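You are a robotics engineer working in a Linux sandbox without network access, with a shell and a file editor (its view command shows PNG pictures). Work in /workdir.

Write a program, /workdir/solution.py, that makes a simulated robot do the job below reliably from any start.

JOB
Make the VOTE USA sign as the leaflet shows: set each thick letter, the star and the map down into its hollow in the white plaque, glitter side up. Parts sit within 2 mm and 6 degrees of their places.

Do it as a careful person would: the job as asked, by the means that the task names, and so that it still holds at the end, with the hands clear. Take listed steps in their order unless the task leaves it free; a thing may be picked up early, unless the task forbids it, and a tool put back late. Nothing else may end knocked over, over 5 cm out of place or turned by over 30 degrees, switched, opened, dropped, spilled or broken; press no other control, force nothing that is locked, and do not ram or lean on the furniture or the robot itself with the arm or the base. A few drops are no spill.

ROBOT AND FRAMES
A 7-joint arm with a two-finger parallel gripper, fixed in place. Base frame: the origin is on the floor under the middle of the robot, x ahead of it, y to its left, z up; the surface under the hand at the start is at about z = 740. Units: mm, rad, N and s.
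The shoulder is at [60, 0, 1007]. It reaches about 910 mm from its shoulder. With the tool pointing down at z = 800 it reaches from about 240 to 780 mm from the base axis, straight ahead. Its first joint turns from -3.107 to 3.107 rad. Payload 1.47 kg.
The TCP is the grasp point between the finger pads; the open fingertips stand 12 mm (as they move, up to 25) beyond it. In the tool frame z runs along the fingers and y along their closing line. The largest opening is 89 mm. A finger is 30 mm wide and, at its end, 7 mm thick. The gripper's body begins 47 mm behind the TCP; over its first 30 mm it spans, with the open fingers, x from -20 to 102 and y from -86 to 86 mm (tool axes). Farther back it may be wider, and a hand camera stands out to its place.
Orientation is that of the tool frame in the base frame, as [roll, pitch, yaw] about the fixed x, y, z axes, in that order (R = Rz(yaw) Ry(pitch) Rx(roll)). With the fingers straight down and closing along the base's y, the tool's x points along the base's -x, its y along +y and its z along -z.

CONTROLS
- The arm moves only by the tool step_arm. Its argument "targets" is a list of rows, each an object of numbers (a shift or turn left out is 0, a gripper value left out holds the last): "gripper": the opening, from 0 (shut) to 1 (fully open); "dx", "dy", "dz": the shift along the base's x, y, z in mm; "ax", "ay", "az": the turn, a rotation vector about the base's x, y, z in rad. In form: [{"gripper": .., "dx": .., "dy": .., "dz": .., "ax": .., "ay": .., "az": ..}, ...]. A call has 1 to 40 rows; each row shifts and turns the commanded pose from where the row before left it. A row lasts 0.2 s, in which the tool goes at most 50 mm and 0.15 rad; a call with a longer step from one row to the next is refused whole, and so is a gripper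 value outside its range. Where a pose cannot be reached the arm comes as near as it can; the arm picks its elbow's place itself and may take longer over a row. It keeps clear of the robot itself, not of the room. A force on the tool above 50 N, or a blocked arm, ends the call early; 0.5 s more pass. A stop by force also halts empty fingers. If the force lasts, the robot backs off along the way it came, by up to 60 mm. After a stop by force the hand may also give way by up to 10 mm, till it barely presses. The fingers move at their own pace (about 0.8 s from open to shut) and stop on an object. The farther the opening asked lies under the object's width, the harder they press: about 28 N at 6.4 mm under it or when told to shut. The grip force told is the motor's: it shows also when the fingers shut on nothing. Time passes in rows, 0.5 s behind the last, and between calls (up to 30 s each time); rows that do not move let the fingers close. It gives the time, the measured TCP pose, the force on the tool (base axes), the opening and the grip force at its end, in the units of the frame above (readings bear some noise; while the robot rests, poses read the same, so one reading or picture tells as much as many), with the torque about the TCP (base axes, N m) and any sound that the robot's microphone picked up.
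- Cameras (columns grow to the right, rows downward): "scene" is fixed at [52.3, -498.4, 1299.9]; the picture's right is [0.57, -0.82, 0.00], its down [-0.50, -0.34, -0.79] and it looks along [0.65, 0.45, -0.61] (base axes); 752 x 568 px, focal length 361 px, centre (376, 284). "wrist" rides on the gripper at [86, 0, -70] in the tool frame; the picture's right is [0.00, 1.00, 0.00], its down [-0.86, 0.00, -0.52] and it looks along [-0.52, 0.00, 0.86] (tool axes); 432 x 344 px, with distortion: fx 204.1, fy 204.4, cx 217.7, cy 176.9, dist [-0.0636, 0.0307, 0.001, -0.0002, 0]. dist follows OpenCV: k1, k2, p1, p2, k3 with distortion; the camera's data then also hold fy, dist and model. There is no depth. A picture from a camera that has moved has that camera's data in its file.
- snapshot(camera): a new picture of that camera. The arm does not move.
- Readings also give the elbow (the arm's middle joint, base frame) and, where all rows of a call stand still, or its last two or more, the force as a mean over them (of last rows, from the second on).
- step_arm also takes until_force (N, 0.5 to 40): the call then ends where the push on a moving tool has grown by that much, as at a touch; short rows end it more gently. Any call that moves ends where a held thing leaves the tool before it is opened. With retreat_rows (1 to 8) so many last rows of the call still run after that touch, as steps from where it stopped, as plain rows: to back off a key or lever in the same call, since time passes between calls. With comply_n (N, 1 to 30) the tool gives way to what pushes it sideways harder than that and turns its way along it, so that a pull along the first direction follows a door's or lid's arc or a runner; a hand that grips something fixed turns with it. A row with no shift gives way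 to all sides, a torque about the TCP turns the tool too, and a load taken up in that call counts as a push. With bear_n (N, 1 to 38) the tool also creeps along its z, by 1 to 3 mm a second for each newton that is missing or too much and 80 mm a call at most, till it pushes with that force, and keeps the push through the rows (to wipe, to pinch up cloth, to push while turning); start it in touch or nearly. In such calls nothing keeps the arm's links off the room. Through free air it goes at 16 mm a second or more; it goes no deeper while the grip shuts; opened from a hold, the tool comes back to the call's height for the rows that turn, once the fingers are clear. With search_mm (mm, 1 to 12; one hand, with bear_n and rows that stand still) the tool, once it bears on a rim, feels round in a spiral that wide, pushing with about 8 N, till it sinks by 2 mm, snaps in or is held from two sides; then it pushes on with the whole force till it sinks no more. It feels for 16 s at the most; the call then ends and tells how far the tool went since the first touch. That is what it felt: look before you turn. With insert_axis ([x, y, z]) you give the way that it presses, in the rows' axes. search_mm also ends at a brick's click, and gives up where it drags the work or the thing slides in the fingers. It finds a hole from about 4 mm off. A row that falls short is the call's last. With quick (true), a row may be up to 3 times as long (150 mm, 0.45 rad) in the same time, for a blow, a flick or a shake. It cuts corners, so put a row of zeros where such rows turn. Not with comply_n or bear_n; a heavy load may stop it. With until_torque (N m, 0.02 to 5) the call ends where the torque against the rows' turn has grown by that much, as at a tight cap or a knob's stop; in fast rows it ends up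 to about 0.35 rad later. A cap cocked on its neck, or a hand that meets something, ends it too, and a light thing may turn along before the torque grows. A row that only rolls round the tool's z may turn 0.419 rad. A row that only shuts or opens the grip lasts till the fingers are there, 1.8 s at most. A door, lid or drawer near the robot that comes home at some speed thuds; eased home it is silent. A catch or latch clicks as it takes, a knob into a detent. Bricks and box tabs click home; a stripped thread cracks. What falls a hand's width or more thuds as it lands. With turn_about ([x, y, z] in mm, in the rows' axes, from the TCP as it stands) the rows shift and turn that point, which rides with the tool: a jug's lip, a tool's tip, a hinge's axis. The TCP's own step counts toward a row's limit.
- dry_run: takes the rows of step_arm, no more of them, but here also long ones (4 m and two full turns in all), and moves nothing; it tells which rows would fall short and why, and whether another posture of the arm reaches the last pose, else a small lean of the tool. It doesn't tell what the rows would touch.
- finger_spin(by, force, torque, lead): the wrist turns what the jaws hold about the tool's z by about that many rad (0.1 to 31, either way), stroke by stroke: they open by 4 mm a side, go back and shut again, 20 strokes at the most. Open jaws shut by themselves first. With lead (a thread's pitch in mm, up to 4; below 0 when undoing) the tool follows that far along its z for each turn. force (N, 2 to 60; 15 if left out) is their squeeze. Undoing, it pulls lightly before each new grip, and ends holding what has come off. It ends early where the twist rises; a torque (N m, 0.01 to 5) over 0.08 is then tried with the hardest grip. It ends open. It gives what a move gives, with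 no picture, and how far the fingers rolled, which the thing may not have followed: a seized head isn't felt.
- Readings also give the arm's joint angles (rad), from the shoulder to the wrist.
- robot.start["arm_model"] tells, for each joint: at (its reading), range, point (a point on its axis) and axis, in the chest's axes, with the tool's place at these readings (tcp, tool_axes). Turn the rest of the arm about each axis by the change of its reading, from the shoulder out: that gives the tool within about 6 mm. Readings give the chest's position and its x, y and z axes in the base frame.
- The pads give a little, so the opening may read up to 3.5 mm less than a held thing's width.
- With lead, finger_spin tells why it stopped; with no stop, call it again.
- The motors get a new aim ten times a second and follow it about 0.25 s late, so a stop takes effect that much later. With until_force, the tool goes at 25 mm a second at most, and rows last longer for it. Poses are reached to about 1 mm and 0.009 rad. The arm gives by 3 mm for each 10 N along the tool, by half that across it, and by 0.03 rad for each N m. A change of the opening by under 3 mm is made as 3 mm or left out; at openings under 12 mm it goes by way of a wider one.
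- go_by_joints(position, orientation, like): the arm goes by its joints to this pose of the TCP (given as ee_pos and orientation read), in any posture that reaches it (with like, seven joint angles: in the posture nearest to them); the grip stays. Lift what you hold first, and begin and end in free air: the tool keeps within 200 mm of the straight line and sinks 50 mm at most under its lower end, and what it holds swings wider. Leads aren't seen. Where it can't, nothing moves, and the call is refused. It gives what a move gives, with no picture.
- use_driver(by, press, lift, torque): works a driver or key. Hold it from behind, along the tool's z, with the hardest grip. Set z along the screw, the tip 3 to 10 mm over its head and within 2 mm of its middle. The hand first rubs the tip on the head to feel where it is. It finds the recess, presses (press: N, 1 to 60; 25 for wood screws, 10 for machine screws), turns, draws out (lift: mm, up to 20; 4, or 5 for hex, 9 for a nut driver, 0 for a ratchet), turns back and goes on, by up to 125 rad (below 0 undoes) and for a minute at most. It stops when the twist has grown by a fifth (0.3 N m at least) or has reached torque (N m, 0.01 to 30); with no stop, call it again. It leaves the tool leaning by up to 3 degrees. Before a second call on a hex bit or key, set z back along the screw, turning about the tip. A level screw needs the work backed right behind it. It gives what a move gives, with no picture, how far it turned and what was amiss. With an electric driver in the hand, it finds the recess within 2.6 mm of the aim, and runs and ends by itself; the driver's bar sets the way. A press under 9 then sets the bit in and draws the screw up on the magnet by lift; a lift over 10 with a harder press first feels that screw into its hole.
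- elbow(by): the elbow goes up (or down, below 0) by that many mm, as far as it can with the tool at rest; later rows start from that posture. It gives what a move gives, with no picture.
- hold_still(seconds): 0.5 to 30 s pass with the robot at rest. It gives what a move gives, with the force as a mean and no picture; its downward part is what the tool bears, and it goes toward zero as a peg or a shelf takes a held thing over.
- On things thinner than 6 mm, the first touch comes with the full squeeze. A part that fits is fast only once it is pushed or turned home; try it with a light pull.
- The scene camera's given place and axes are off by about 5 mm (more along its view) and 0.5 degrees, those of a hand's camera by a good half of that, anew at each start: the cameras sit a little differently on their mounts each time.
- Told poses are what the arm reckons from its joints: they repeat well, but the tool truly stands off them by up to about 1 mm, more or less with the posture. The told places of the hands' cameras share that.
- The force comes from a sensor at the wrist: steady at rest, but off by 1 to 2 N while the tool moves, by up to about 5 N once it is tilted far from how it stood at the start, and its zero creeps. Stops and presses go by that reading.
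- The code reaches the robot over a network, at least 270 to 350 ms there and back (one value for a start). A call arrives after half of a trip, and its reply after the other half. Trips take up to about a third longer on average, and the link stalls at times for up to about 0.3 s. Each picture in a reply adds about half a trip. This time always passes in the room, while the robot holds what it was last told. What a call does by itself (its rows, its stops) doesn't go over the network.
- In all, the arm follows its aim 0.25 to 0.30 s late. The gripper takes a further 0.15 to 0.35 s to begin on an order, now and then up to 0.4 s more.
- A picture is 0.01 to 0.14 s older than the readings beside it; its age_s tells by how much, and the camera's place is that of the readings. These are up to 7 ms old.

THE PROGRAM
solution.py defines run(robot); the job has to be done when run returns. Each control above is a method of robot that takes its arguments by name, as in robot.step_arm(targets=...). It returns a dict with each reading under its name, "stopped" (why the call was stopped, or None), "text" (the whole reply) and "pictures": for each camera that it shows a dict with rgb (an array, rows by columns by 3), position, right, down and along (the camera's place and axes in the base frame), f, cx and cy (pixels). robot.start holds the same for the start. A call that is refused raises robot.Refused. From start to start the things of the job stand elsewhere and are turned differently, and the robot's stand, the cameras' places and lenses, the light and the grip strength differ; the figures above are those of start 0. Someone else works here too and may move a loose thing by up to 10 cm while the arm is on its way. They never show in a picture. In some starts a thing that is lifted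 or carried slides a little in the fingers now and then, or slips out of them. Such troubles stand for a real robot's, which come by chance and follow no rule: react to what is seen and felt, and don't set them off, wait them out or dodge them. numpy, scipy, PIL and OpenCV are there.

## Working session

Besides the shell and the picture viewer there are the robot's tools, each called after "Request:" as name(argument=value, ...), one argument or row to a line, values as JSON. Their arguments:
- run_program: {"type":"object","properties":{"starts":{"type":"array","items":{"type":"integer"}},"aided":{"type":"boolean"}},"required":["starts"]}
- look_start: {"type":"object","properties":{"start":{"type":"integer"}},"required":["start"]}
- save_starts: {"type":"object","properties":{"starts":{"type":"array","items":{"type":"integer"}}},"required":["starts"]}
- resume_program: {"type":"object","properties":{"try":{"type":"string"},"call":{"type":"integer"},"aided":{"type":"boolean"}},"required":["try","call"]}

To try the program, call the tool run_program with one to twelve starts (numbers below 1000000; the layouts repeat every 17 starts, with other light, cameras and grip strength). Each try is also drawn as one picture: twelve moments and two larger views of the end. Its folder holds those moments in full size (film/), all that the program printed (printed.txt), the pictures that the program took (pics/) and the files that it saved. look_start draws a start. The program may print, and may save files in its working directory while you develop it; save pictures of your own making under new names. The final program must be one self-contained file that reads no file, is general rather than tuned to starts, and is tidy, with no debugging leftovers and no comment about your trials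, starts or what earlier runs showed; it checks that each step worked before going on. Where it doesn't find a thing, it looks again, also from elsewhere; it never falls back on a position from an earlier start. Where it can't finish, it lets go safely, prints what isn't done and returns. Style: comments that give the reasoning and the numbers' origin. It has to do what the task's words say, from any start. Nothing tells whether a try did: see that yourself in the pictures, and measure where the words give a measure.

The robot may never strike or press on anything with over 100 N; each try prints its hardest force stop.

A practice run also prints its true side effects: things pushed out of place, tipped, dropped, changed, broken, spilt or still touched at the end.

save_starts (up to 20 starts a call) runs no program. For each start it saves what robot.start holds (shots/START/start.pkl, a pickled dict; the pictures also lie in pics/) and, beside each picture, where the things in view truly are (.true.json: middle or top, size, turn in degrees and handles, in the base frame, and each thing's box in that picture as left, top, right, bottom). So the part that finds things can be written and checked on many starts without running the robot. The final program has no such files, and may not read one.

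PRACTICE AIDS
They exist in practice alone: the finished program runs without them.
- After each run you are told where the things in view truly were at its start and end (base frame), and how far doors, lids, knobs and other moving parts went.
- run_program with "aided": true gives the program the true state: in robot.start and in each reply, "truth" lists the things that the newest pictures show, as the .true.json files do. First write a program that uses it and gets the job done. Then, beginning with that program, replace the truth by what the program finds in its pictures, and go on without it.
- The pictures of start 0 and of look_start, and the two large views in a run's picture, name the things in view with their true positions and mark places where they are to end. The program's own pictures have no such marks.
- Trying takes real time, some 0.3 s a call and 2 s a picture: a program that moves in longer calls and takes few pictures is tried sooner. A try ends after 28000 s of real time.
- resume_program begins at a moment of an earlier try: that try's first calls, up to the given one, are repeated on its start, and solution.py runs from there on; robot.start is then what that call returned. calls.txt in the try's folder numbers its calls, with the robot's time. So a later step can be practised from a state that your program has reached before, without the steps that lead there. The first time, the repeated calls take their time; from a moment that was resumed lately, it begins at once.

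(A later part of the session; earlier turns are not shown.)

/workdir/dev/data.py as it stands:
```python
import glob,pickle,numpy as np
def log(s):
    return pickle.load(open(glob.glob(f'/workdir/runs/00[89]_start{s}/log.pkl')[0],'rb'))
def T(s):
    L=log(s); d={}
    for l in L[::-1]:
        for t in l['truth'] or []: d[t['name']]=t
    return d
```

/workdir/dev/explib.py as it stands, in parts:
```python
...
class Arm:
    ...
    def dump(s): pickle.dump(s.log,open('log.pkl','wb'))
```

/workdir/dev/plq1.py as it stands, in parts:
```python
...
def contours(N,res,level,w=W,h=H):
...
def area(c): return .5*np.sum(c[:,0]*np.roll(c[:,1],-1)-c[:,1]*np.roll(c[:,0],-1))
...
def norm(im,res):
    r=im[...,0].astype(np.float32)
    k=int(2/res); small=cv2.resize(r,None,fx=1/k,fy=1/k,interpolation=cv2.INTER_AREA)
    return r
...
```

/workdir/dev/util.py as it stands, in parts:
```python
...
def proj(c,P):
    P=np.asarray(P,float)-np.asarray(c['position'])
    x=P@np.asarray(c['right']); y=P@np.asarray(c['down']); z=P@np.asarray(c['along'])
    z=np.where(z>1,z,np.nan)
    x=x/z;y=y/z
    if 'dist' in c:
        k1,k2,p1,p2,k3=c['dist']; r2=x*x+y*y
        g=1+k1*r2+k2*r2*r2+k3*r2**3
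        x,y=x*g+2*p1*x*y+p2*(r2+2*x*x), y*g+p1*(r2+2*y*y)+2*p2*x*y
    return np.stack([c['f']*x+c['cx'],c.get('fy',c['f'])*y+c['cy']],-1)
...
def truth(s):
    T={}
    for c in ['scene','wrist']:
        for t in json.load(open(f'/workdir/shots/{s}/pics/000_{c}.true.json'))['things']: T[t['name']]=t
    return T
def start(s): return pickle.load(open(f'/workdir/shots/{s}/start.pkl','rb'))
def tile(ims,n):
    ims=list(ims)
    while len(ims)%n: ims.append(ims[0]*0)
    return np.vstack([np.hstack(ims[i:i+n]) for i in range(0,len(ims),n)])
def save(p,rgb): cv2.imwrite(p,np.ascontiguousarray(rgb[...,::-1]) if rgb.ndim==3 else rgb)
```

View /workdir/dev/a.png

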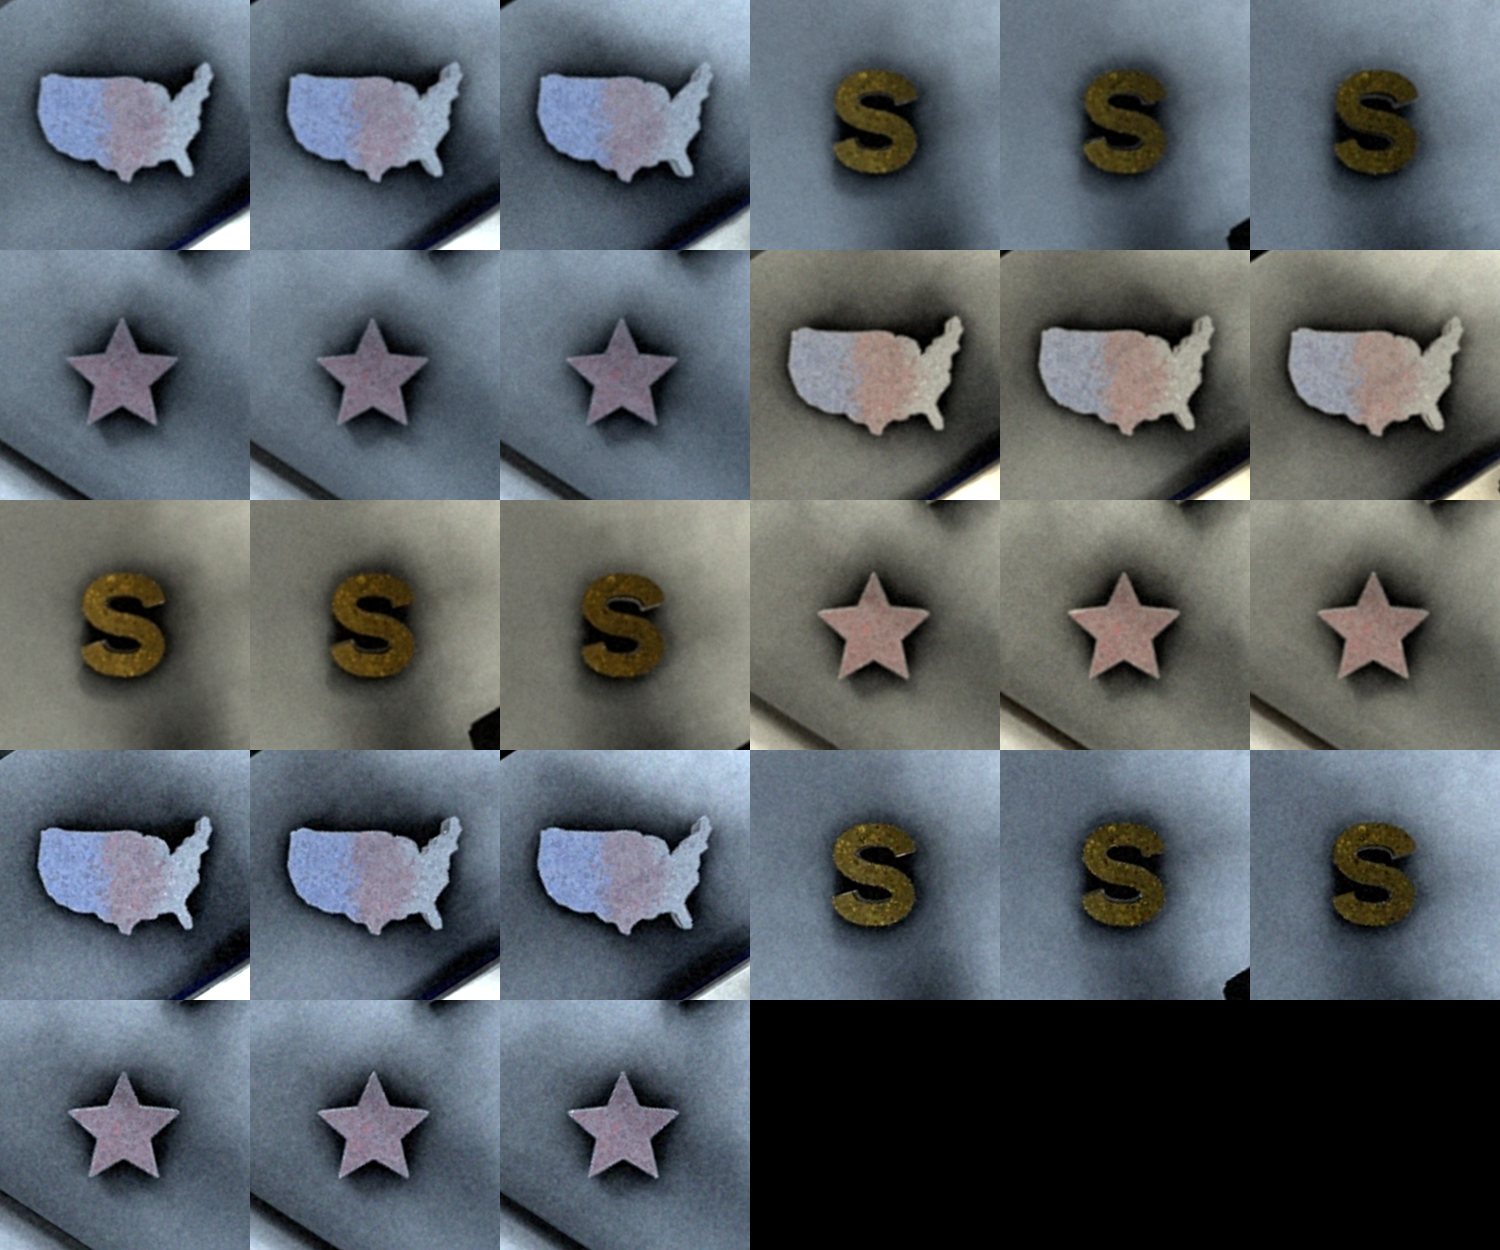

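```bash
mkdir -p /workdir/dev/src; cd /workdir/dev; python3 - <<'E'
from plq1 import *
cs=pickle.load(open('plq2.pkl','rb'))
names=['U','A','S','map','T','E','V','O','star']
def inset(c,d):
    res=.05; m=np.zeros((1800,1800),np.uint8); cv2.fillPoly(m,[np.round(np.stack([(c[:,0]+45)/res-.5,(45-c[:,1])/res-.5],1)*16).astype(np.int32)],1,shift=4)
    D=cv2.distanceTransform(m,cv2.DIST_L2,cv2.DIST_MASK_PRECISE)*res
    return contours(D,res,d,90,90)[0]
import textwrap
for nm,c in zip(names,cs):
    if nm not in ('S','map'): continue
    ctr=(c.max(0)+c.min(0))/2; part=inset(c-ctr,.76)
    if area(part)<0: part=part[::-1]
    ap=cv2.approxPolyDP(part.astype(np.float32)[:,None],.22,True)[:,0]
    print(nm,len(ap)); print('\n'.join(textwrap.wrap(' '.join('%.1f,%.1f'%tuple(p) for p in ap),92)))
E
cat hand.py | head -40; python3 - <<'E'
import sys; sys.path.insert(0,'/workdir/dev')
from util import *
print({k:v['size'] for k,v in truth(0).items()})
L=pickle.load(open('/workdir/runs/006_start7/log.pkl','rb'))
print([(l['tag'],l['r']['opening']) for l in L])
E
```

```text
S 65
-8.6,19.4 -12.9,16.5 -14.6,14.4 -16.3,11.0 -16.1,6.1 -14.8,3.3 -11.5,-0.2 -9.6,-1.4
-5.8,-3.4 1.4,-4.5 4.2,-5.4 6.5,-6.9 7.1,-7.9 7.1,-8.7 6.2,-10.2 4.6,-11.1 2.7,-11.6
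-1.9,-11.6 -4.8,-11.1 -6.3,-10.4 -7.6,-9.2 -8.6,-7.2 -9.4,-6.9 -16.6,-9.0 -16.7,-10.2
-15.8,-13.0 -14.2,-15.3 -11.6,-17.6 -8.8,-19.0 -5.3,-20.0 0.4,-20.6 3.9,-20.5 9.5,-18.9
12.6,-16.8 14.5,-14.3 15.7,-12.0 16.3,-9.9 16.2,-6.3 15.7,-4.9 14.0,-2.2 11.2,0.4 9.0,2.0
6.0,3.2 -4.2,5.7 -6.6,7.3 -7.2,9.0 -5.8,10.8 -4.1,11.6 -0.9,11.8 3.0,11.6 4.7,11.3 6.6,10.4
7.5,9.4 8.5,7.5 9.4,7.2 16.5,9.2 16.8,10.0 16.0,12.7 14.0,15.6 11.6,17.7 8.8,19.2 6.2,20.0
2.8,20.5 -3.3,20.6 -6.1,20.2
map 68
34.6,19.2 33.0,23.2 32.0,24.0 31.2,23.7 29.7,22.1 29.2,18.5 28.7,17.3 27.6,16.4 24.6,14.9
23.5,13.0 21.5,11.5 20.4,9.1 19.1,8.5 18.0,9.1 17.4,11.0 15.4,13.9 12.1,15.3 7.7,15.9
4.6,17.4 -0.8,17.7 -12.4,17.0 -23.5,17.5 -28.1,18.7 -30.1,18.5 -32.9,17.6 -33.5,16.8
-34.8,4.5 -34.6,2.7 -32.9,-3.0 -30.8,-7.3 -26.6,-11.6 -19.9,-14.8 -16.5,-15.2 -12.0,-15.1
-7.8,-18.7 -4.7,-19.0 -3.5,-19.5 -2.6,-20.4 -1.5,-22.7 -0.4,-23.5 1.5,-24.0 2.3,-23.8
3.4,-20.7 4.9,-19.1 6.5,-18.1 7.6,-17.7 10.8,-17.9 12.5,-17.2 14.2,-15.5 17.9,-14.9
19.0,-14.9 20.3,-15.6 23.9,-21.4 25.9,-21.5 27.1,-20.7 27.2,-18.5 26.9,-17.0 24.8,-12.8
24.4,-10.3 25.8,-7.4 29.8,-2.3 29.4,1.6 30.0,3.9 30.0,7.2 30.6,8.3 33.4,10.8 33.1,14.0
34.6,18.0
from util import *
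from scipy.spatial.transform import Rotation as Rot
import glob
L=pickle.load(open(sorted(glob.glob('../runs/*_start7/log.pkl'))[-1],'rb'))
ims=[]
for l in L:
    if not l['tag'].startswith('hand'): continue
    k=int(l['tag'][-1])
    if k==2 and l['r']['opening']>80: continue
    if k==1 and l['r']['opening']<80: continue
    R=Rot.from_euler('xyz',l['r']['orientation']).as_matrix(); p=np.array(l['r']['ee_pos'])
    ax=R[:,0] if k==1 else R[:,1]
    U,V=np.meshgrid(np.arange(-130,130,.5),np.arange(-300,40,.5))
    q=proj(l['pic'],p+U[...,None]*ax+V[...,None]*R[:,2]).astype(np.float32)
    im=cv2.remap(l['pic']['rgb'],q[...,0],q[...,1],cv2.INTER_CUBIC)
    for u in range(-120,130,20): im[:,(u+130)*2]=(255,0,0) if u%100==0 else (0,160,0)
    for v in range(-300,40,20): im[(v+300)*2]=(255,0,0) if v%100==0 else (0,160,0)
    ims.append(im)
save('a.png',tile(ims,4))
{'sign plaque': [260.0, 134.0, 18.0], 'thick v letter': [39.0, 40.0, 16.0], 'thick o letter': [43.0, 43.0, 16.0], 'thick t letter': [34.0, 40.0, 16.0], 'thick e letter': [28.0, 40.0, 16.0], 'thick u letter': [33.0, 40.0, 16.0], 'thick s letter': [34.0, 41.0, 16.0], 'thick a letter': [45.0, 40.0, 16.0], 'thick red star': [45.0, 43.0, 16.0], 'thick glitter map inlay': [70.0, 48.0, 16.0], 'sign leaflet': [420.0, 193.0, 265.0], 'clamp frame': [120.0, 120.0, 10.0]}
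[('hand0', 88.7), ('w', 88.7), ('hand0', 52.1), ('w', 52.1), ('hand1', 88.7), ('w', 88.7), ('hand1', 52.1), ('w', 52.1), ('hand2', 88.7), ('w', 88.7), ('hand2', 52.1), ('w', 52.1), ('w', 0.0), ('w', 26.7), ('w', 40.0), ('w', 70.7)]
```

```bash
cd /workdir/dev; cat > src/00_head.py <<'E'
"""Make the VOTE USA sign: set nine thick parts into their hollows in the white plaque.

The wrist camera is first calibrated on the plaque itself, and the table, the walls and the
standing leaflet are measured, because the hand has to work close to all of them. Then, in the
leaflet's order, each part is found, gripped upright across its height, carried low to its
hollow, set down by touch and checked by eye. A part that cannot be gripped that way where it
lies is first brought to a roomy spot. Units are mm, rad and N; poses on the table are
[x, y, yaw] in the base frame.
"""
import itertools

import cv2
import numpy as np
from scipy import ndimage
from scipy.optimize import least_squares
from scipy.spatial.transform import Rotation

E
cat > src/10_kit.py <<'E'

# ---------------------------------------------------------------- plane geometry


def wrap(angle):
    return (angle + np.pi) % (2 * np.pi) - np.pi


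def unit(angle):
    return np.stack([np.cos(angle), np.sin(angle)], -1)


def turned(points, angle):
    """Points turned about z; a third coordinate is kept."""
    out = np.array(points, float)
    c, s = np.cos(angle), np.sin(angle)
    out[..., :2] = out[..., :2] @ np.array([[c, s], [-s, c]])
    return out


def placed(points, pose):
    """Points of a thing's own frame in the frame in which it has this pose."""
    out = turned(points, pose[2])
    out[..., :2] += pose[:2]
    return out


def local(points, pose):
    """The reverse of placed."""
    out = np.array(points, float)
    out[..., :2] -= pose[:2]
    return turned(out, -pose[2])


def compose(pose, inner):
    return np.r_[placed(inner[:2], pose), pose[2] + inner[2]]


def relative(pose, frame):
    return np.r_[local(pose[:2], frame), wrap(pose[2] - frame[2])]


def at_height(points, z):
    points = np.asarray(points, float)
    return np.concatenate([points, np.full(points.shape[:-1] + (1,), z)], -1)


def arc(centre, radius, start, end, count=24):
    return np.asarray(centre) + radius * unit(np.radians(np.linspace(start, end, count)))


def polygon(text):
    return np.array([pair.split(",") for pair in text.split()], float)


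def mirrored(text):
    """A polygon that is symmetric about x = 0, from its right half."""
    half = polygon(text)
    return np.vstack([half, half[::-1] * [-1, 1]])


def trace(loop, step):
    """Evenly spaced points on a closed loop, with the normals that point out of it."""
    ring = np.vstack([loop, loop[:1]])
    if np.sum(ring[:-1, 0] * ring[1:, 1] - ring[:-1, 1] * ring[1:, 0]) < 0:
        ring = ring[::-1]
    run = np.r_[0, np.cumsum(np.linalg.norm(np.diff(ring, axis=0), axis=1))]

    def point(s):
        return np.stack([np.interp(s % run[-1], run, ring[:, i]) for i in (0, 1)], 1)

    s = np.arange(0, run[-1], step)
    ahead = point(s + 0.7) - point(s - 0.7)
    ahead /= np.linalg.norm(ahead, axis=1, keepdims=True)
    return point(s), np.stack([ahead[:, 1], -ahead[:, 0]], 1)


class Shape:
    """A flat outline with holes, in its own frame."""

    def __init__(self, outer, holes=()):
        self.outer, self.holes = outer, list(holes)
        self.radius = np.linalg.norm(outer, axis=1).max()

    def edge(self, step):
        """Points on all its edges, with the normals that point away from the material."""
        loops = [trace(loop, step) for loop in [self.outer] + self.holes]
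        return (np.vstack([points for points, _ in loops]),
                np.vstack([loops[0][1]] + [-normals for _, normals in loops[1:]]))

    def stencil(self, yaw, res):
        """The filled shape as a square picture about its origin, rows along y."""
        size, fine = 2 * int(self.radius / res + 2) + 1, 4
        image = np.zeros((size * fine, size * fine), np.uint8)
        loops = [(turned(loop, yaw) / res + size / 2) * fine - 0.5
                 for loop in [self.outer] + self.holes]
        cv2.fillPoly(image, [np.round(loop * 16).astype(np.int32) for loop in loops], 255, shift=4)
        return cv2.resize(image, (size, size), interpolation=cv2.INTER_AREA) / np.float32(255)


# ---------------------------------------------------------------- the kit
# All outlines were traced from calibrated close-up pictures of the plaque and the parts. A part's
# origin is the middle of its bounding box, with x to the right and y up as the sign is read.

PART_HEIGHT = 16.0
PLAQUE_HEIGHT = 18.0
HOLLOW_DEPTH = 6.0
CLEARANCE = 0.76  # between a part and the wall of its hollow


class Part(Shape):
    def __init__(self, name, home, outer, holes=(), symmetry=1, gold=True):
        super().__init__(outer, holes)
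        self.name, self.gold = name, gold
        self.home = np.r_[home, 0.0]  # its place in the plaque's frame
        self.symmetry = symmetry  # how many turns of it look and fit alike
        points, normals = trace(outer, 0.5)
        self.hollow = placed(points + CLEARANCE * normals, self.home)


# The leaflet's steps: first VOTE, then USA, then the star and the map.
PARTS = [
    Part("V", (-98.15, 32.05), mirrored("0.6,-5.5 1.3,-4.3 9.7,19.9 19.8,19.9 4.8,-20")),
    Part("O", (-47.1, 31.85), arc((0, 0), 21.4, 0, 355, 72), [arc((0, 0), 12.1, 0, 350, 36)], 24),
    Part("T", (1.97, 32.04), mirrored("17.1,20 17.1,10.9 5.6,10.9 4.7,10 4.7,-20")),
    Part("E", (43.78, 32.12), polygon(
        "-13.9,20 -13.9,-20 13.9,-20 13.9,-11.5 -4.4,-11.5 -4.4,-4.2 12.1,-4.2 12.1,4 -4.4,4 "
        "-4.4,11.4 13.9,11.4 13.9,20")),
    Part("U", (-96.12, -32.16), mirrored(
        "1.3,-10.8 3.6,-10.2 5.6,-9.1 6.8,-7.7 7.4,-5.4 7.4,20 16.5,20 16.5,-6.1 15.8,-9.5 "
        "14.4,-12.9 11.7,-16.1 9.3,-17.7 5.2,-19.3 1.6,-20.1")),
    Part("S", (-53.05, -32.12), polygon(
        "-8.6,19.4 -12.9,16.5 -14.6,14.4 -16.3,11 -16.1,6.1 -14.8,3.3 -11.5,-0.2 -9.6,-1.4 "
        "-5.8,-3.4 1.4,-4.5 4.2,-5.4 6.5,-6.9 7.1,-8.4 6.2,-10.2 4.6,-11.1 2.7,-11.6 -1.9,-11.6 "
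        "-4.8,-11.1 -7.6,-9.2 -8.8,-6.9 -16.7,-9.1 -15.8,-13 -14.2,-15.3 -11.6,-17.6 -8.8,-19 "
        "-5.3,-20 0.4,-20.6 3.9,-20.5 9.5,-18.9 12.6,-16.8 14.5,-14.3 16.3,-9.9 16.2,-6.3 14,-2.2 "
        "11.2,0.4 9,2 6,3.2 -4.2,5.7 -6.6,7.3 -7.2,9 -5.8,10.8 -4.1,11.6 -0.9,11.8 3,11.6 6.6,10.4 "
        "8.8,7.1 16.8,9.3 16,12.7 14,15.6 11.6,17.7 8.8,19.2 2.8,20.5 -3.3,20.6"), symmetry=2),
    Part("A", (-4.1, -32.08), mirrored("5,20 22.8,-20 12.6,-20 9.4,-12.2 8.2,-11.2"),
         [polygon("0,9.6 -5.5,-3.05 5.5,-3.05")]),
    # The star alone has its origin elsewhere, at its centre of symmetry.
    Part("star", (95.0, 29.88),
         np.array([r * unit(np.pi / 2 + k * np.pi / 5) for k, r in enumerate([24.8, 11.4] * 5)]),
         symmetry=5, gold=False),
    Part("map", (75.95, -31.97), polygon(
        "34.6,19.2 33,23.2 32,24 29.7,22.1 28.7,17.3 24.6,14.9 23.5,13 21.5,11.5 20.4,9.1 19.1,8.5 "
        "18,9.1 17.4,11 15.4,13.9 12.1,15.3 7.7,15.9 4.6,17.4 -0.8,17.7 -12.4,17 -23.5,17.5 "
        "-28.1,18.7 -32.9,17.6 -33.5,16.8 -34.8,4.5 -32.9,-3 -30.8,-7.3 -26.6,-11.6 -19.9,-14.8 "
        "-16.5,-15.2 -12,-15.1 -7.8,-18.7 -4.7,-19 -2.6,-20.4 -1.5,-22.7 -0.4,-23.5 2.3,-23.9 "
        "3.4,-20.7 4.9,-19.1 7.6,-17.7 10.8,-17.9 14.2,-15.5 19,-14.9 20.3,-15.6 23.9,-21.4 "
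        "25.9,-21.5 27.1,-20.7 26.9,-17 24.8,-12.8 24.4,-10.3 25.8,-7.4 29.8,-2.3 29.4,1.6 30,3.9 "
        "30,7.2 33.4,10.8 33.1,14"), gold=False),
]

# 260 x 134 mm, with corners of 9 mm radius.
PLAQUE_RIM = np.vstack([arc((x * 121, y * 58), 9, 90 * k, 90 * k + 90, 8)
                        for k, (x, y) in enumerate([(1, 1), (-1, 1), (-1, -1), (1, -1)])])
PLAQUE = Shape(PLAQUE_RIM, [part.hollow for part in PARTS])

E
python3 - <<'E'
exec(open('src/00_head.py').read()+open('src/10_kit.py').read())
import pickle
from scipy.spatial import cKDTree
cs=pickle.load(open('plq2.pkl','rb'))
names=['U','A','S','map','T','E','V','O','star']
for p in PARTS:
    c=cs[names.index(p.name)]
    P,N=trace(p.hollow,.5); d,i=cKDTree(c).query(P); e=((c[i]-P)*N).sum(1)
    print(p.name,np.percentile(e,[2,25,50,75,98]).round(2))
from util import *
L=pickle.load(open('/workdir/runs/006_start7/log.pkl','rb'))
save('a.png',tile([cv2.resize((255*(l['pic']['rgb']/255)**.5).astype(np.uint8),None,fx=1.3,fy=1.3) for l in L if l['tag']=='w'][2:],3))
E
```

```text
V [-0.21 -0.1  -0.03  0.08  0.26]
O [-0.21 -0.06 -0.02  0.04  0.13]
T [-0.29 -0.13 -0.1   0.07  0.18]
E [-0.23 -0.13 -0.06  0.03  0.26]
U [-0.18 -0.05 -0.02  0.03  0.15]
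S [-0.22 -0.02  0.03  0.09  0.23]
A [-0.24 -0.06  0.01  0.05  0.19]
star [-0.89 -0.13 -0.04  0.07  0.32]
map [-0.23 -0.06  0.01  0.09  0.28]
```

View /workdir/dev/a.png

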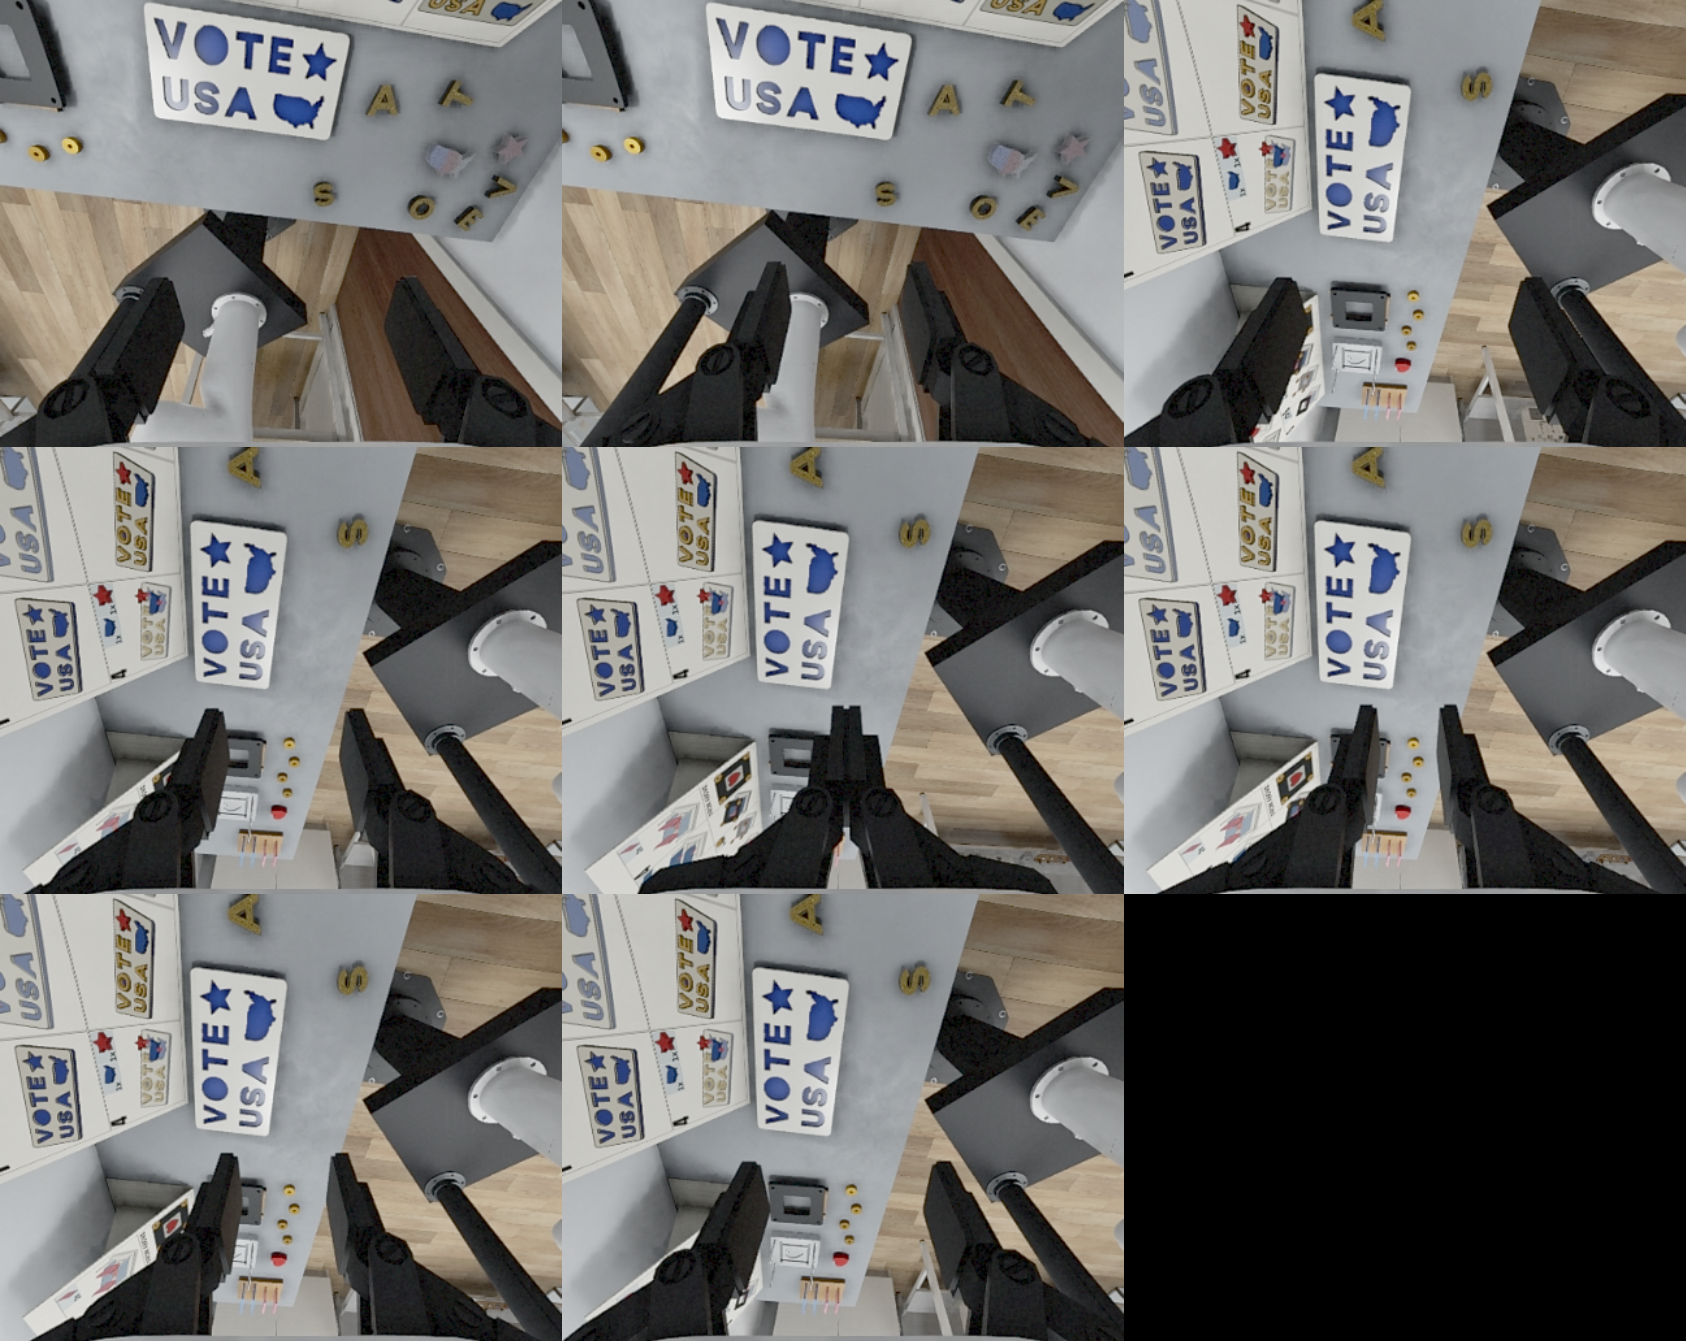

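```bash
cd /workdir/dev; cat > src/20_view.py <<'E'

# ---------------------------------------------------------------- the hand's shape (tool frame)

FINGER_WIDTH = 30.0
FINGER_END = 7.0  # thickness of a finger's last 13 mm; above that it is twice as thick
FULL_OPENING = 88.9


def fingertip(opening):
    """How far the fingertips stand beyond the TCP: they swing on links 55 mm long."""
    sideways = 35.5 - (FULL_OPENING - opening) / 2
    return 12.0 + np.sqrt(55.0 ** 2 - sideways ** 2) - 42.0


def corners(xs, ys, zs):
    return np.array(list(itertools.product(xs, ys, zs)), float)


def finger_blocks(opening):
    """Convex blocks that cover both fingers and their links, as measured in pictures."""
    inner, tip, half = opening / 2, fingertip(opening), FINGER_WIDTH / 2
    blocks = [corners((-half, half), (inner, inner + FINGER_END), (tip, tip - 38)),
              corners((-half, half), (inner, inner + 2 * FINGER_END), (tip - 12, tip - 45)),
              np.vstack([corners((-19, 19), (inner + 2, inner + 19), (tip - 38,)),
                         corners((-19, 19), (8, inner + 50), (-52,))])]
    return blocks + [block * [1, -1, 1] for block in blocks]


# ---------------------------------------------------------------- pictures


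class View:
    """One picture and the camera that took it.

    mount corrects the told camera pose: a shift (mm) and a turn (in 1/200 rad, so that both act
    alike at working distance) in the camera's own axes. hand is the tool's position, rotation and
    opening, for blanking out the fingers.
    """

    def __init__(self, picture, mount=np.zeros(6), hand=None):
        self.rgb = np.asarray(picture["rgb"], np.float32)
        self.told = np.asarray(picture["position"], float)
        self.told_axes = np.array([picture["right"], picture["down"], picture["along"]], float).T
        self.focal = np.array([picture["f"], picture.get("fy", picture["f"])], float)
        # The told centre counts from the picture's corner, array indices from a pixel's middle.
        self.centre = np.array([picture["cx"], picture["cy"]], float) - 0.5
        self.dist = picture.get("dist", np.zeros(5))
        self.hand = hand
        self.set_mount(mount)

    def pose(self, mount):
        return (self.told + self.told_axes @ mount[:3],
                self.told_axes @ Rotation.from_rotvec(mount[3:] / 200).as_matrix())

    def set_mount(self, mount):
        self.position, self.axes = self.pose(mount)
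        blind = np.zeros(self.rgb.shape[:2], np.uint8)
        if self.hand:
            position, rotation, opening = self.hand
            for block in finger_blocks(opening):
                pixels = self.project(block @ rotation.T + position, limit=np.inf)
                cv2.fillConvexPoly(blind, cv2.convexHull(np.round(pixels).astype(np.int32)), 1)
            blind[-16:] = 1  # the gripper's body
            margin = 5 if mount.any() else 25  # before calibration the fingers' place is vague
            blind = cv2.dilate(blind, np.ones((margin, margin), np.uint8))
        self.clear = np.pad(1 - blind[2:-2, 2:-2], 2).astype(np.float32)

    def project(self, points, mount=None, limit=3.0):
        """Pixels of base-frame points; those behind or far beside the camera get -1000."""
        position, axes = (self.position, self.axes) if mount is None else self.pose(mount)
        q = (points - position) @ axes
        depth = np.maximum(q[..., 2], 1.0)
        x, y = q[..., 0] / depth, q[..., 1] / depth
        outside = (q[..., 2] < 1) | (x * x + y * y > limit)
        r2 = np.minimum(x * x + y * y, 3.0)
        k1, k2, p1, p2, k3 = self.dist
        gain = 1 + r2 * (k1 + r2 * (k2 + r2 * k3))
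        bent = np.stack([x * gain + 2 * p1 * x * y + p2 * (r2 + 2 * x * x),
                         y * gain + 2 * p2 * x * y + p1 * (r2 + 2 * y * y)], -1)
        return np.where(outside[..., None], -1000.0, bent * self.focal + self.centre)

    def sees(self, pixels):
        return cv2.remap(self.clear, np.float32(pixels), None, cv2.INTER_NEAREST) > 0.5

    def whiteness(self):
        """High on white only: hollows, parts and the table each lack at least one colour."""
        return np.log(self.rgb.min(axis=2) + 20)


def sample(image, pixels):
    return cv2.remap(image, np.float32(pixels), None, cv2.INTER_CUBIC,
                     borderMode=cv2.BORDER_REPLICATE)


class Grid:
    """A level square of base-frame points on which pictures are laid out as seen from above."""

    def __init__(self, centre, half, res, z):
        steps = np.arange(-int(half / res), int(half / res) + 1) * res
        self.xy = np.stack(np.meshgrid(centre[0] + steps, centre[1] + steps), -1)
        self.points = at_height(self.xy, z)
        self.res = res

    def rises(self, view, image, floor, blur=1.0):
        """Which way the image rises at each point, and where the view sees the grid at all.

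        The vectors have length 1 on a clear edge and fade where the step is under floor, so that
        neither the light nor a glare decides how well a shape matches.
        """
        pixels = view.project(self.points)
        seen = ndimage.binary_erosion(view.sees(pixels), iterations=2)
        flat = cv2.GaussianBlur(sample(image, pixels), (0, 0), blur)
        slope = np.stack(np.gradient(flat)[::-1], -1) * (2.5 * blur)  # a sharp step's height
        size = np.sqrt(np.sum(slope ** 2, -1, keepdims=True) + floor ** 2)
        return slope / size * seen[..., None], seen

    def match(self, rises, shape, yaws):
        """For each point, the best yaw of a shape that is higher inside, and its score up to 1.

        The score is the mean rise across the outline. By the divergence theorem that equals a sum
        over the shape's area, which makes it a single correlation per yaw.
        """
        source = -np.float32(np.gradient(rises[..., 0], axis=1) + np.gradient(rises[..., 1], axis=0))
        length = len(shape.edge(self.res)[0])
        best = np.full(source.shape, -1, np.float32)
        best_yaw = np.zeros(source.shape)
        for yaw in yaws:
            score = cv2.filter2D(source, -1, shape.stencil(yaw, self.res) / length,
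                                 borderType=cv2.BORDER_CONSTANT)
            best_yaw[score > best] = yaw
            best = np.maximum(best, score)
        return best, best_yaw

    def peak(self, score, yaw):
        at = np.unravel_index(np.argmax(score), score.shape)
        return np.r_[self.xy[at], yaw[at]], float(score[at])


def find_steps(view, image, draw, points, normals, reach):
    """Look across an outline, up to reach pixels, for the steepest fall along its normals.

    draw turns outline points into pixels. Gives the pixels found, the normals in the picture,
    the height of each step, and which points could be seen.
    """
    at = draw(points)
    along = draw(points + 0.1 * normals[:, ::-1] * [1, -1]) - at
    across = along[:, ::-1] * [1, -1] / (np.linalg.norm(along, axis=1, keepdims=True) + 1e-9)
    across *= np.sign(np.sum(across * (draw(points + 0.1 * normals) - at), 1, keepdims=True))
    offsets = np.arange(-reach - 1, reach + 1.01, 0.25)
    pixels = at[:, None] + offsets[:, None] * across[:, None]
    profile = sample(image, pixels)
    fall = profile[:, :-8] - profile[:, 8:]  # over two pixels
    rows, k = np.arange(len(at)), np.argmax(fall, 1)
    inner = np.clip(k, 1, fall.shape[1] - 2)
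    before, top, after = (fall[rows, inner + i] for i in (-1, 0, 1))
    offset = offsets[inner + 4] + 0.125 * (before - after) / np.minimum(before - 2 * top + after, -1e-6)
    return at + offset[:, None] * across, across, top * (k == inner), view.sees(pixels).all(1)


def fit_outline(shots, draw, guess, freedom, reaches, floor):
    """Fit the parameters of draw(view, points, parameters) to the edges in several pictures.

    shots lists (view, image, points, normals). freedom tells how far each parameter may stray from
    the guess at the cost of one pixel's error; steps under floor are ignored. Gives the
    parameters and, for each shot, the number of points seen and of those that lie on an edge.
    """
    x, swell = np.array(guess, float), 0.0  # blur and glow make bright things a little too big
    for reach in reaches:
        marks = []
        for view, image, points, normals in shots:
            found, across, step, seen = find_steps(
                view, image, lambda p: draw(view, p, x), points, normals, reach)
            good = seen & (step > floor)
            marks.append((view, points[good], found[good], across[good], seen.sum()))

        def misses(y):
            return [np.sum((draw(view, points, y[:-1]) - found) * across, 1) + y[-1]
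                    for view, points, found, across, _ in marks]

        result = least_squares(
            lambda y: np.concatenate(misses(y) + [(y[:-1] - guess) / freedom, y[-1:] * reach]),
            np.r_[x, swell], loss="cauchy", f_scale=reach / 5, x_scale="jac", max_nfev=15)
        x, swell = result.x[:-1], result.x[-1]
    counts = [(mark[4], np.sum(abs(miss) < 0.8)) for mark, miss in zip(marks, misses(result.x))]
    return x, np.array(counts)


def draw_level(view, points, x):
    """For a level outline with the parameters x, y, yaw, height and perhaps the camera's mount."""
    return view.project(at_height(placed(points, x), x[3]), x[4:] if len(x) > 4 else None)

E
cat > src/30_plaque.py <<'E'

# ---------------------------------------------------------------- the plaque

WHITE_STEP = 0.15  # in log brightness; white against the table or a hollow is 0.5 and more


def spot_plaque(view, centre, half, top):
    """The plaque's rough pose within half of centre, and how well it matches."""
    grid = Grid(centre, half + PLAQUE.radius, 2.5, top)
    rises, _ = grid.rises(view, view.whiteness(), 2 * WHITE_STEP)
    return grid.peak(*grid.match(rises, PLAQUE, np.radians(np.arange(0, 360, 3))))


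def plaque_edge(empty):
    """The rim and the hollows of these parts."""
    return Shape(PLAQUE_RIM, [part.hollow for part in empty]).edge(2.5)


def fit_plaque(views, pose, top, empty=PARTS, reaches=(6, 3, 2, 2)):
    """The plaque's exact pose and height, and the counts of fit_outline."""
    shots = [(view, view.whiteness(), *plaque_edge(empty)) for view in views]
    x, counts = fit_outline(shots, draw_level, np.r_[pose, top], [50, 50, 1, 1], reaches, WHITE_STEP)
    return x[:3], x[3], counts.sum(0)


def calibrate(views, pose, top, mount, reaches):
    """Fit the plaque and the wrist camera's mount together.

    Views at different yaws tell the camera's offset from the tool's axis, tilted ones its height.
    Gives the plaque's pose and height, the mount, and each view's share of matching edge.
    """
    shots = [(view, view.whiteness(), *plaque_edge(PARTS)) for view in views]
    freedom = [100, 100, 1, 3] + [10] * 6
    x, counts = fit_outline(shots, draw_level, np.r_[pose, top, mount], freedom, reaches, WHITE_STEP)
    return x[:3], x[3], x[4:], counts[:, 1] / np.maximum(counts[:, 0], 1)

E
cat > lib.py <<'E'
import glob,sys,time,pickle
sys.path.insert(0,'/workdir/dev')
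exec(''.join(open(f).read() for f in sorted(glob.glob('/workdir/dev/src/[0-8]*.py'))))
from util import tile,save,start
from data import log,T
np.set_printoptions(suppress=True,precision=2,linewidth=170)
def hand_of(r): return (np.array(r['ee_pos']),Rotation.from_euler('xyz',r['orientation']).as_matrix(),r['opening'])
def view_of(l,mount=np.zeros(6)):
    return View(l['pic'],mount if 'dist' in l['pic'] else np.zeros(6),hand_of(l['r']) if 'dist' in l['pic'] else None)
E
cat > t1.py <<'E'
from lib import *
out={}
for s in range(17):
    st=start(s); t=T(s)['sign plaque']; tp=np.r_[t['centre'][:2],np.radians(t['yaw'])]
    t0=time.time(); o=[]
    for c in ('scene','wrist'):
        v=View(st['pictures'][c],hand=hand_of(st) if c=='wrist' else None)
        p,sc=spot_plaque(v,(350,0),500,758); o.append('%s %.2f d%.0f a%.0f'%(c,sc,np.linalg.norm(p[:2]-tp[:2]),np.degrees(wrap(p[2]-tp[2]))))
    h=hand_of(st); cam=(np.array(st['pictures']['wrist']['position'])-h[0])@h[1]
    t1=time.time(); L=log(s); V=[view_of(l) for l in L[1:11]]
    sp=[spot_plaque(v,tp,30,758) for v in V[:5]]
    pose=np.r_[np.mean([p[:2] for p,_ in sp],0),sp[0][0][2]]
    pose,top,mount,sh=calibrate(V[:5],pose,758,np.zeros(6),(8,5,3,2))
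    m1=mount
    pose,top,mount,sh=calibrate(V,pose,top,mount,(5,3,2,2))
    print(s,o,'%.1fs %.1fs'%(t1-t0,time.time()-t1),cam.round(),np.array([x for _,x in sp]),'\n    ',pose[:2]-tp[:2],'%.2f'%top,m1,mount,sh.min().round(2))
    out[s]=(pose,top,mount,m1)
pickle.dump(out,open('cal.pkl','wb'))
E
python3 t1.py
```

```text
0 ['scene 0.75 d19 a1', 'wrist 0.85 d1 a1'] 2.1s 2.4s [ 87.  -0. -69.] [0.85 0.85 0.86 0.81 0.85] 
     [-0.46  0.84] 756.97 [ 0.15  1.78 -2.32  0.52 -0.34 -0.77] [-0.09  0.38 -1.27  0.13 -0.25 -0.61] 0.94
1 ['scene 0.85 d8 a-1', 'wrist 0.74 d4 a2'] 2.1s 2.6s [ 86.  -0. -70.] [0.83 0.82 0.82 0.76 0.82] 
     [0.21 2.04] 755.94 [ 0.22  0.61 -2.94  0.1  -1.84  1.89] [-1.54 -0.19  0.18  0.49 -0.28  0.1 ] 0.75
2 ['scene 0.88 d9 a0', 'wrist 0.87 d2 a0'] 2.0s 2.6s [ 87.   0. -70.] [0.86 0.86 0.86 0.84 0.86] 
     [-0.39  0.8 ] 756.29 [ 0.64  0.91 -2.99  0.07  1.82 -2.62] [ 1.69 -0.37 -0.41  0.09  0.4  -0.1 ] 0.86
3 ['scene 0.82 d9 a-2', 'wrist 0.14 d367 a100'] 2.0s 2.1s [ 87.  -0. -70.] [0.83 0.83 0.81 0.78 0.84] 
     [ 0.07 -0.69] 756.15 [-0.15  1.33  0.81 -0.7  -0.28  0.21] [-0.27  0.45  3.72 -0.34 -0.22  0.23] 0.89
4 ['scene 0.89 d1 a0', 'wrist 0.14 d554 a-12'] 2.0s 2.3s [ 86.   0. -70.] [0.85 0.81 0.82 0.84 0.84] 
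     [-0.19  0.66] 755.97 [ 0.42  0.47 -8.02 -0.15 -0.48  1.03] [-0.15 -0.31 -5.09  0.24  0.41 -0.78] 0.86
5 ['scene 0.86 d5 a2', 'wrist 0.16 d347 a-76'] 2.0s 2.2s [ 86.   0. -69.] [0.83 0.79 0.84 0.83 0.84] 
     [0.18 0.22] 756.39 [-1.83  1.32 -5.99  1.48  3.3  -4.28] [ 0.38 -0.47 -4.96  0.96  0.94 -0.61] 0.97
6 ['scene 0.81 d4 a-1', 'wrist 0.69 d4 a-1'] 2.1s 2.2s [ 86.   0. -69.] [0.87 0.86 0.8  0.8  0.85] 
     [0.33 0.61] 756.09 [-2.55  0.12 -2.28 -0.48  1.45 -3.96] [-1.69 -1.79 -0.3  -0.86 -0.1  -0.7 ] 0.89
7 ['scene 0.90 d2 a0', 'wrist 0.90 d2 a0'] 2.0s 2.1s [ 86.  -0. -69.] [0.89 0.89 0.89 0.81 0.9 ] 
     [-0.33  0.24] 756.64 [-0.6   2.79  1.03  1.09 -0.99  1.92] [-0.21  1.41  2.69  0.89 -0.77  0.58] 0.93
8 ['scene 0.89 d17 a0', 'wrist 0.45 d5 a0'] 1.9s 2.1s [ 86.  -0. -70.] [0.82 0.81 0.81 0.77 0.82] 
     [-0.43 -0.22] 756.53 [ 0.74  0.81  6.03 -0.12  1.   -0.62] [ 1.62 -0.95  9.06 -0.22  0.16  0.31] 0.81
9 ['scene 0.86 d5 a1', 'wrist 0.85 d7 a1'] 1.8s 2.4s [ 86.  -1. -70.] [0.88 0.87 0.86 0.84 0.87] 
     [-4.94  3.52] 755.49 [-13.98  -1.08  -3.16   0.94  21.11 -36.26] [-13.88  -2.43  -0.47   0.96  21.31 -36.98] 0.05
10 ['scene 0.90 d10 a0', 'wrist 0.50 d6 a0'] 1.7s 1.9s [ 86.  -1. -70.] [0.86 0.86 0.86 0.79 0.88] 
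     [ 0.32 -0.84] 757.23 [ 0.43  3.66 -4.1   0.46  0.28 -1.16] [ 0.54  2.54 -3.22  0.17 -0.11 -0.13] 0.9
11 ['scene 0.89 d6 a0', 'wrist 0.72 d2 a0'] 1.8s 2.0s [ 86.  -0. -70.] [0.87 0.84 0.87 0.87 0.87] 
     [0.34 0.07] 756.41 [-2.76 -1.02 -1.19  0.33  2.9  -3.37] [-0.49 -1.72  0.48  0.44  0.43  0.42] 0.89
12 ['scene 0.84 d2 a0', 'wrist 0.84 d4 a0'] 1.7s 1.9s [ 86.   0. -70.] [0.82 0.77 0.83 0.82 0.83] 
     [0.92 0.08] 756.33 [-0.99  0.83  4.2  -0.07 -0.51 -0.59] [-1.15 -0.45  7.09  0.08 -0.63  0.08] 0.85
13 ['scene 0.87 d6 a-1', 'wrist 0.44 d3 a-1'] 1.7s 2.0s [ 87.  -0. -70.] [0.86 0.82 0.86 0.85 0.86] 
     [-0.07  0.9 ] 708.42 [ -4.68 -26.19  35.05  -0.47   5.56  -8.6 ] [  1.67 -27.94  37.37  -0.64  -1.53   2.78] 0.06
14 ['scene 0.85 d6 a0', 'wrist 0.40 d4 a0'] 1.7s 1.9s [ 87.  -0. -70.] [0.89 0.85 0.88 0.87 0.88] 
     [ 0.14 -0.23] 756.72 [-0.37  0.63  1.19 -0.86 -0.55  0.58] [-0.23 -0.22  3.07 -0.78 -0.29 -0.39] 0.92
15 ['scene 0.88 d11 a1', 'wrist 0.74 d4 a1'] 1.8s 2.1s [ 87.  -1. -70.] [0.88 0.87 0.88 0.84 0.88] 
     [-0.26 -0.31] 756.25 [ 7.5  -1.29 -0.56  1.02 -7.27 14.57] [ 0.07 -2.27  0.72  1.09  1.31  0.45] 0.93
16 ['scene 0.87 d4 a1', 'wrist 0.46 d7 a1'] 1.9s 2.1s [ 87.  -0. -70.] [0.85 0.85 0.86 0.8  0.85] 
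     [-0.27  0.37] 756.52 [ 5.05 -2.32 -3.23  0.66 -0.5   1.94] [ 4.23 -3.   -0.53  1.03  0.34  0.58] 0.82
```

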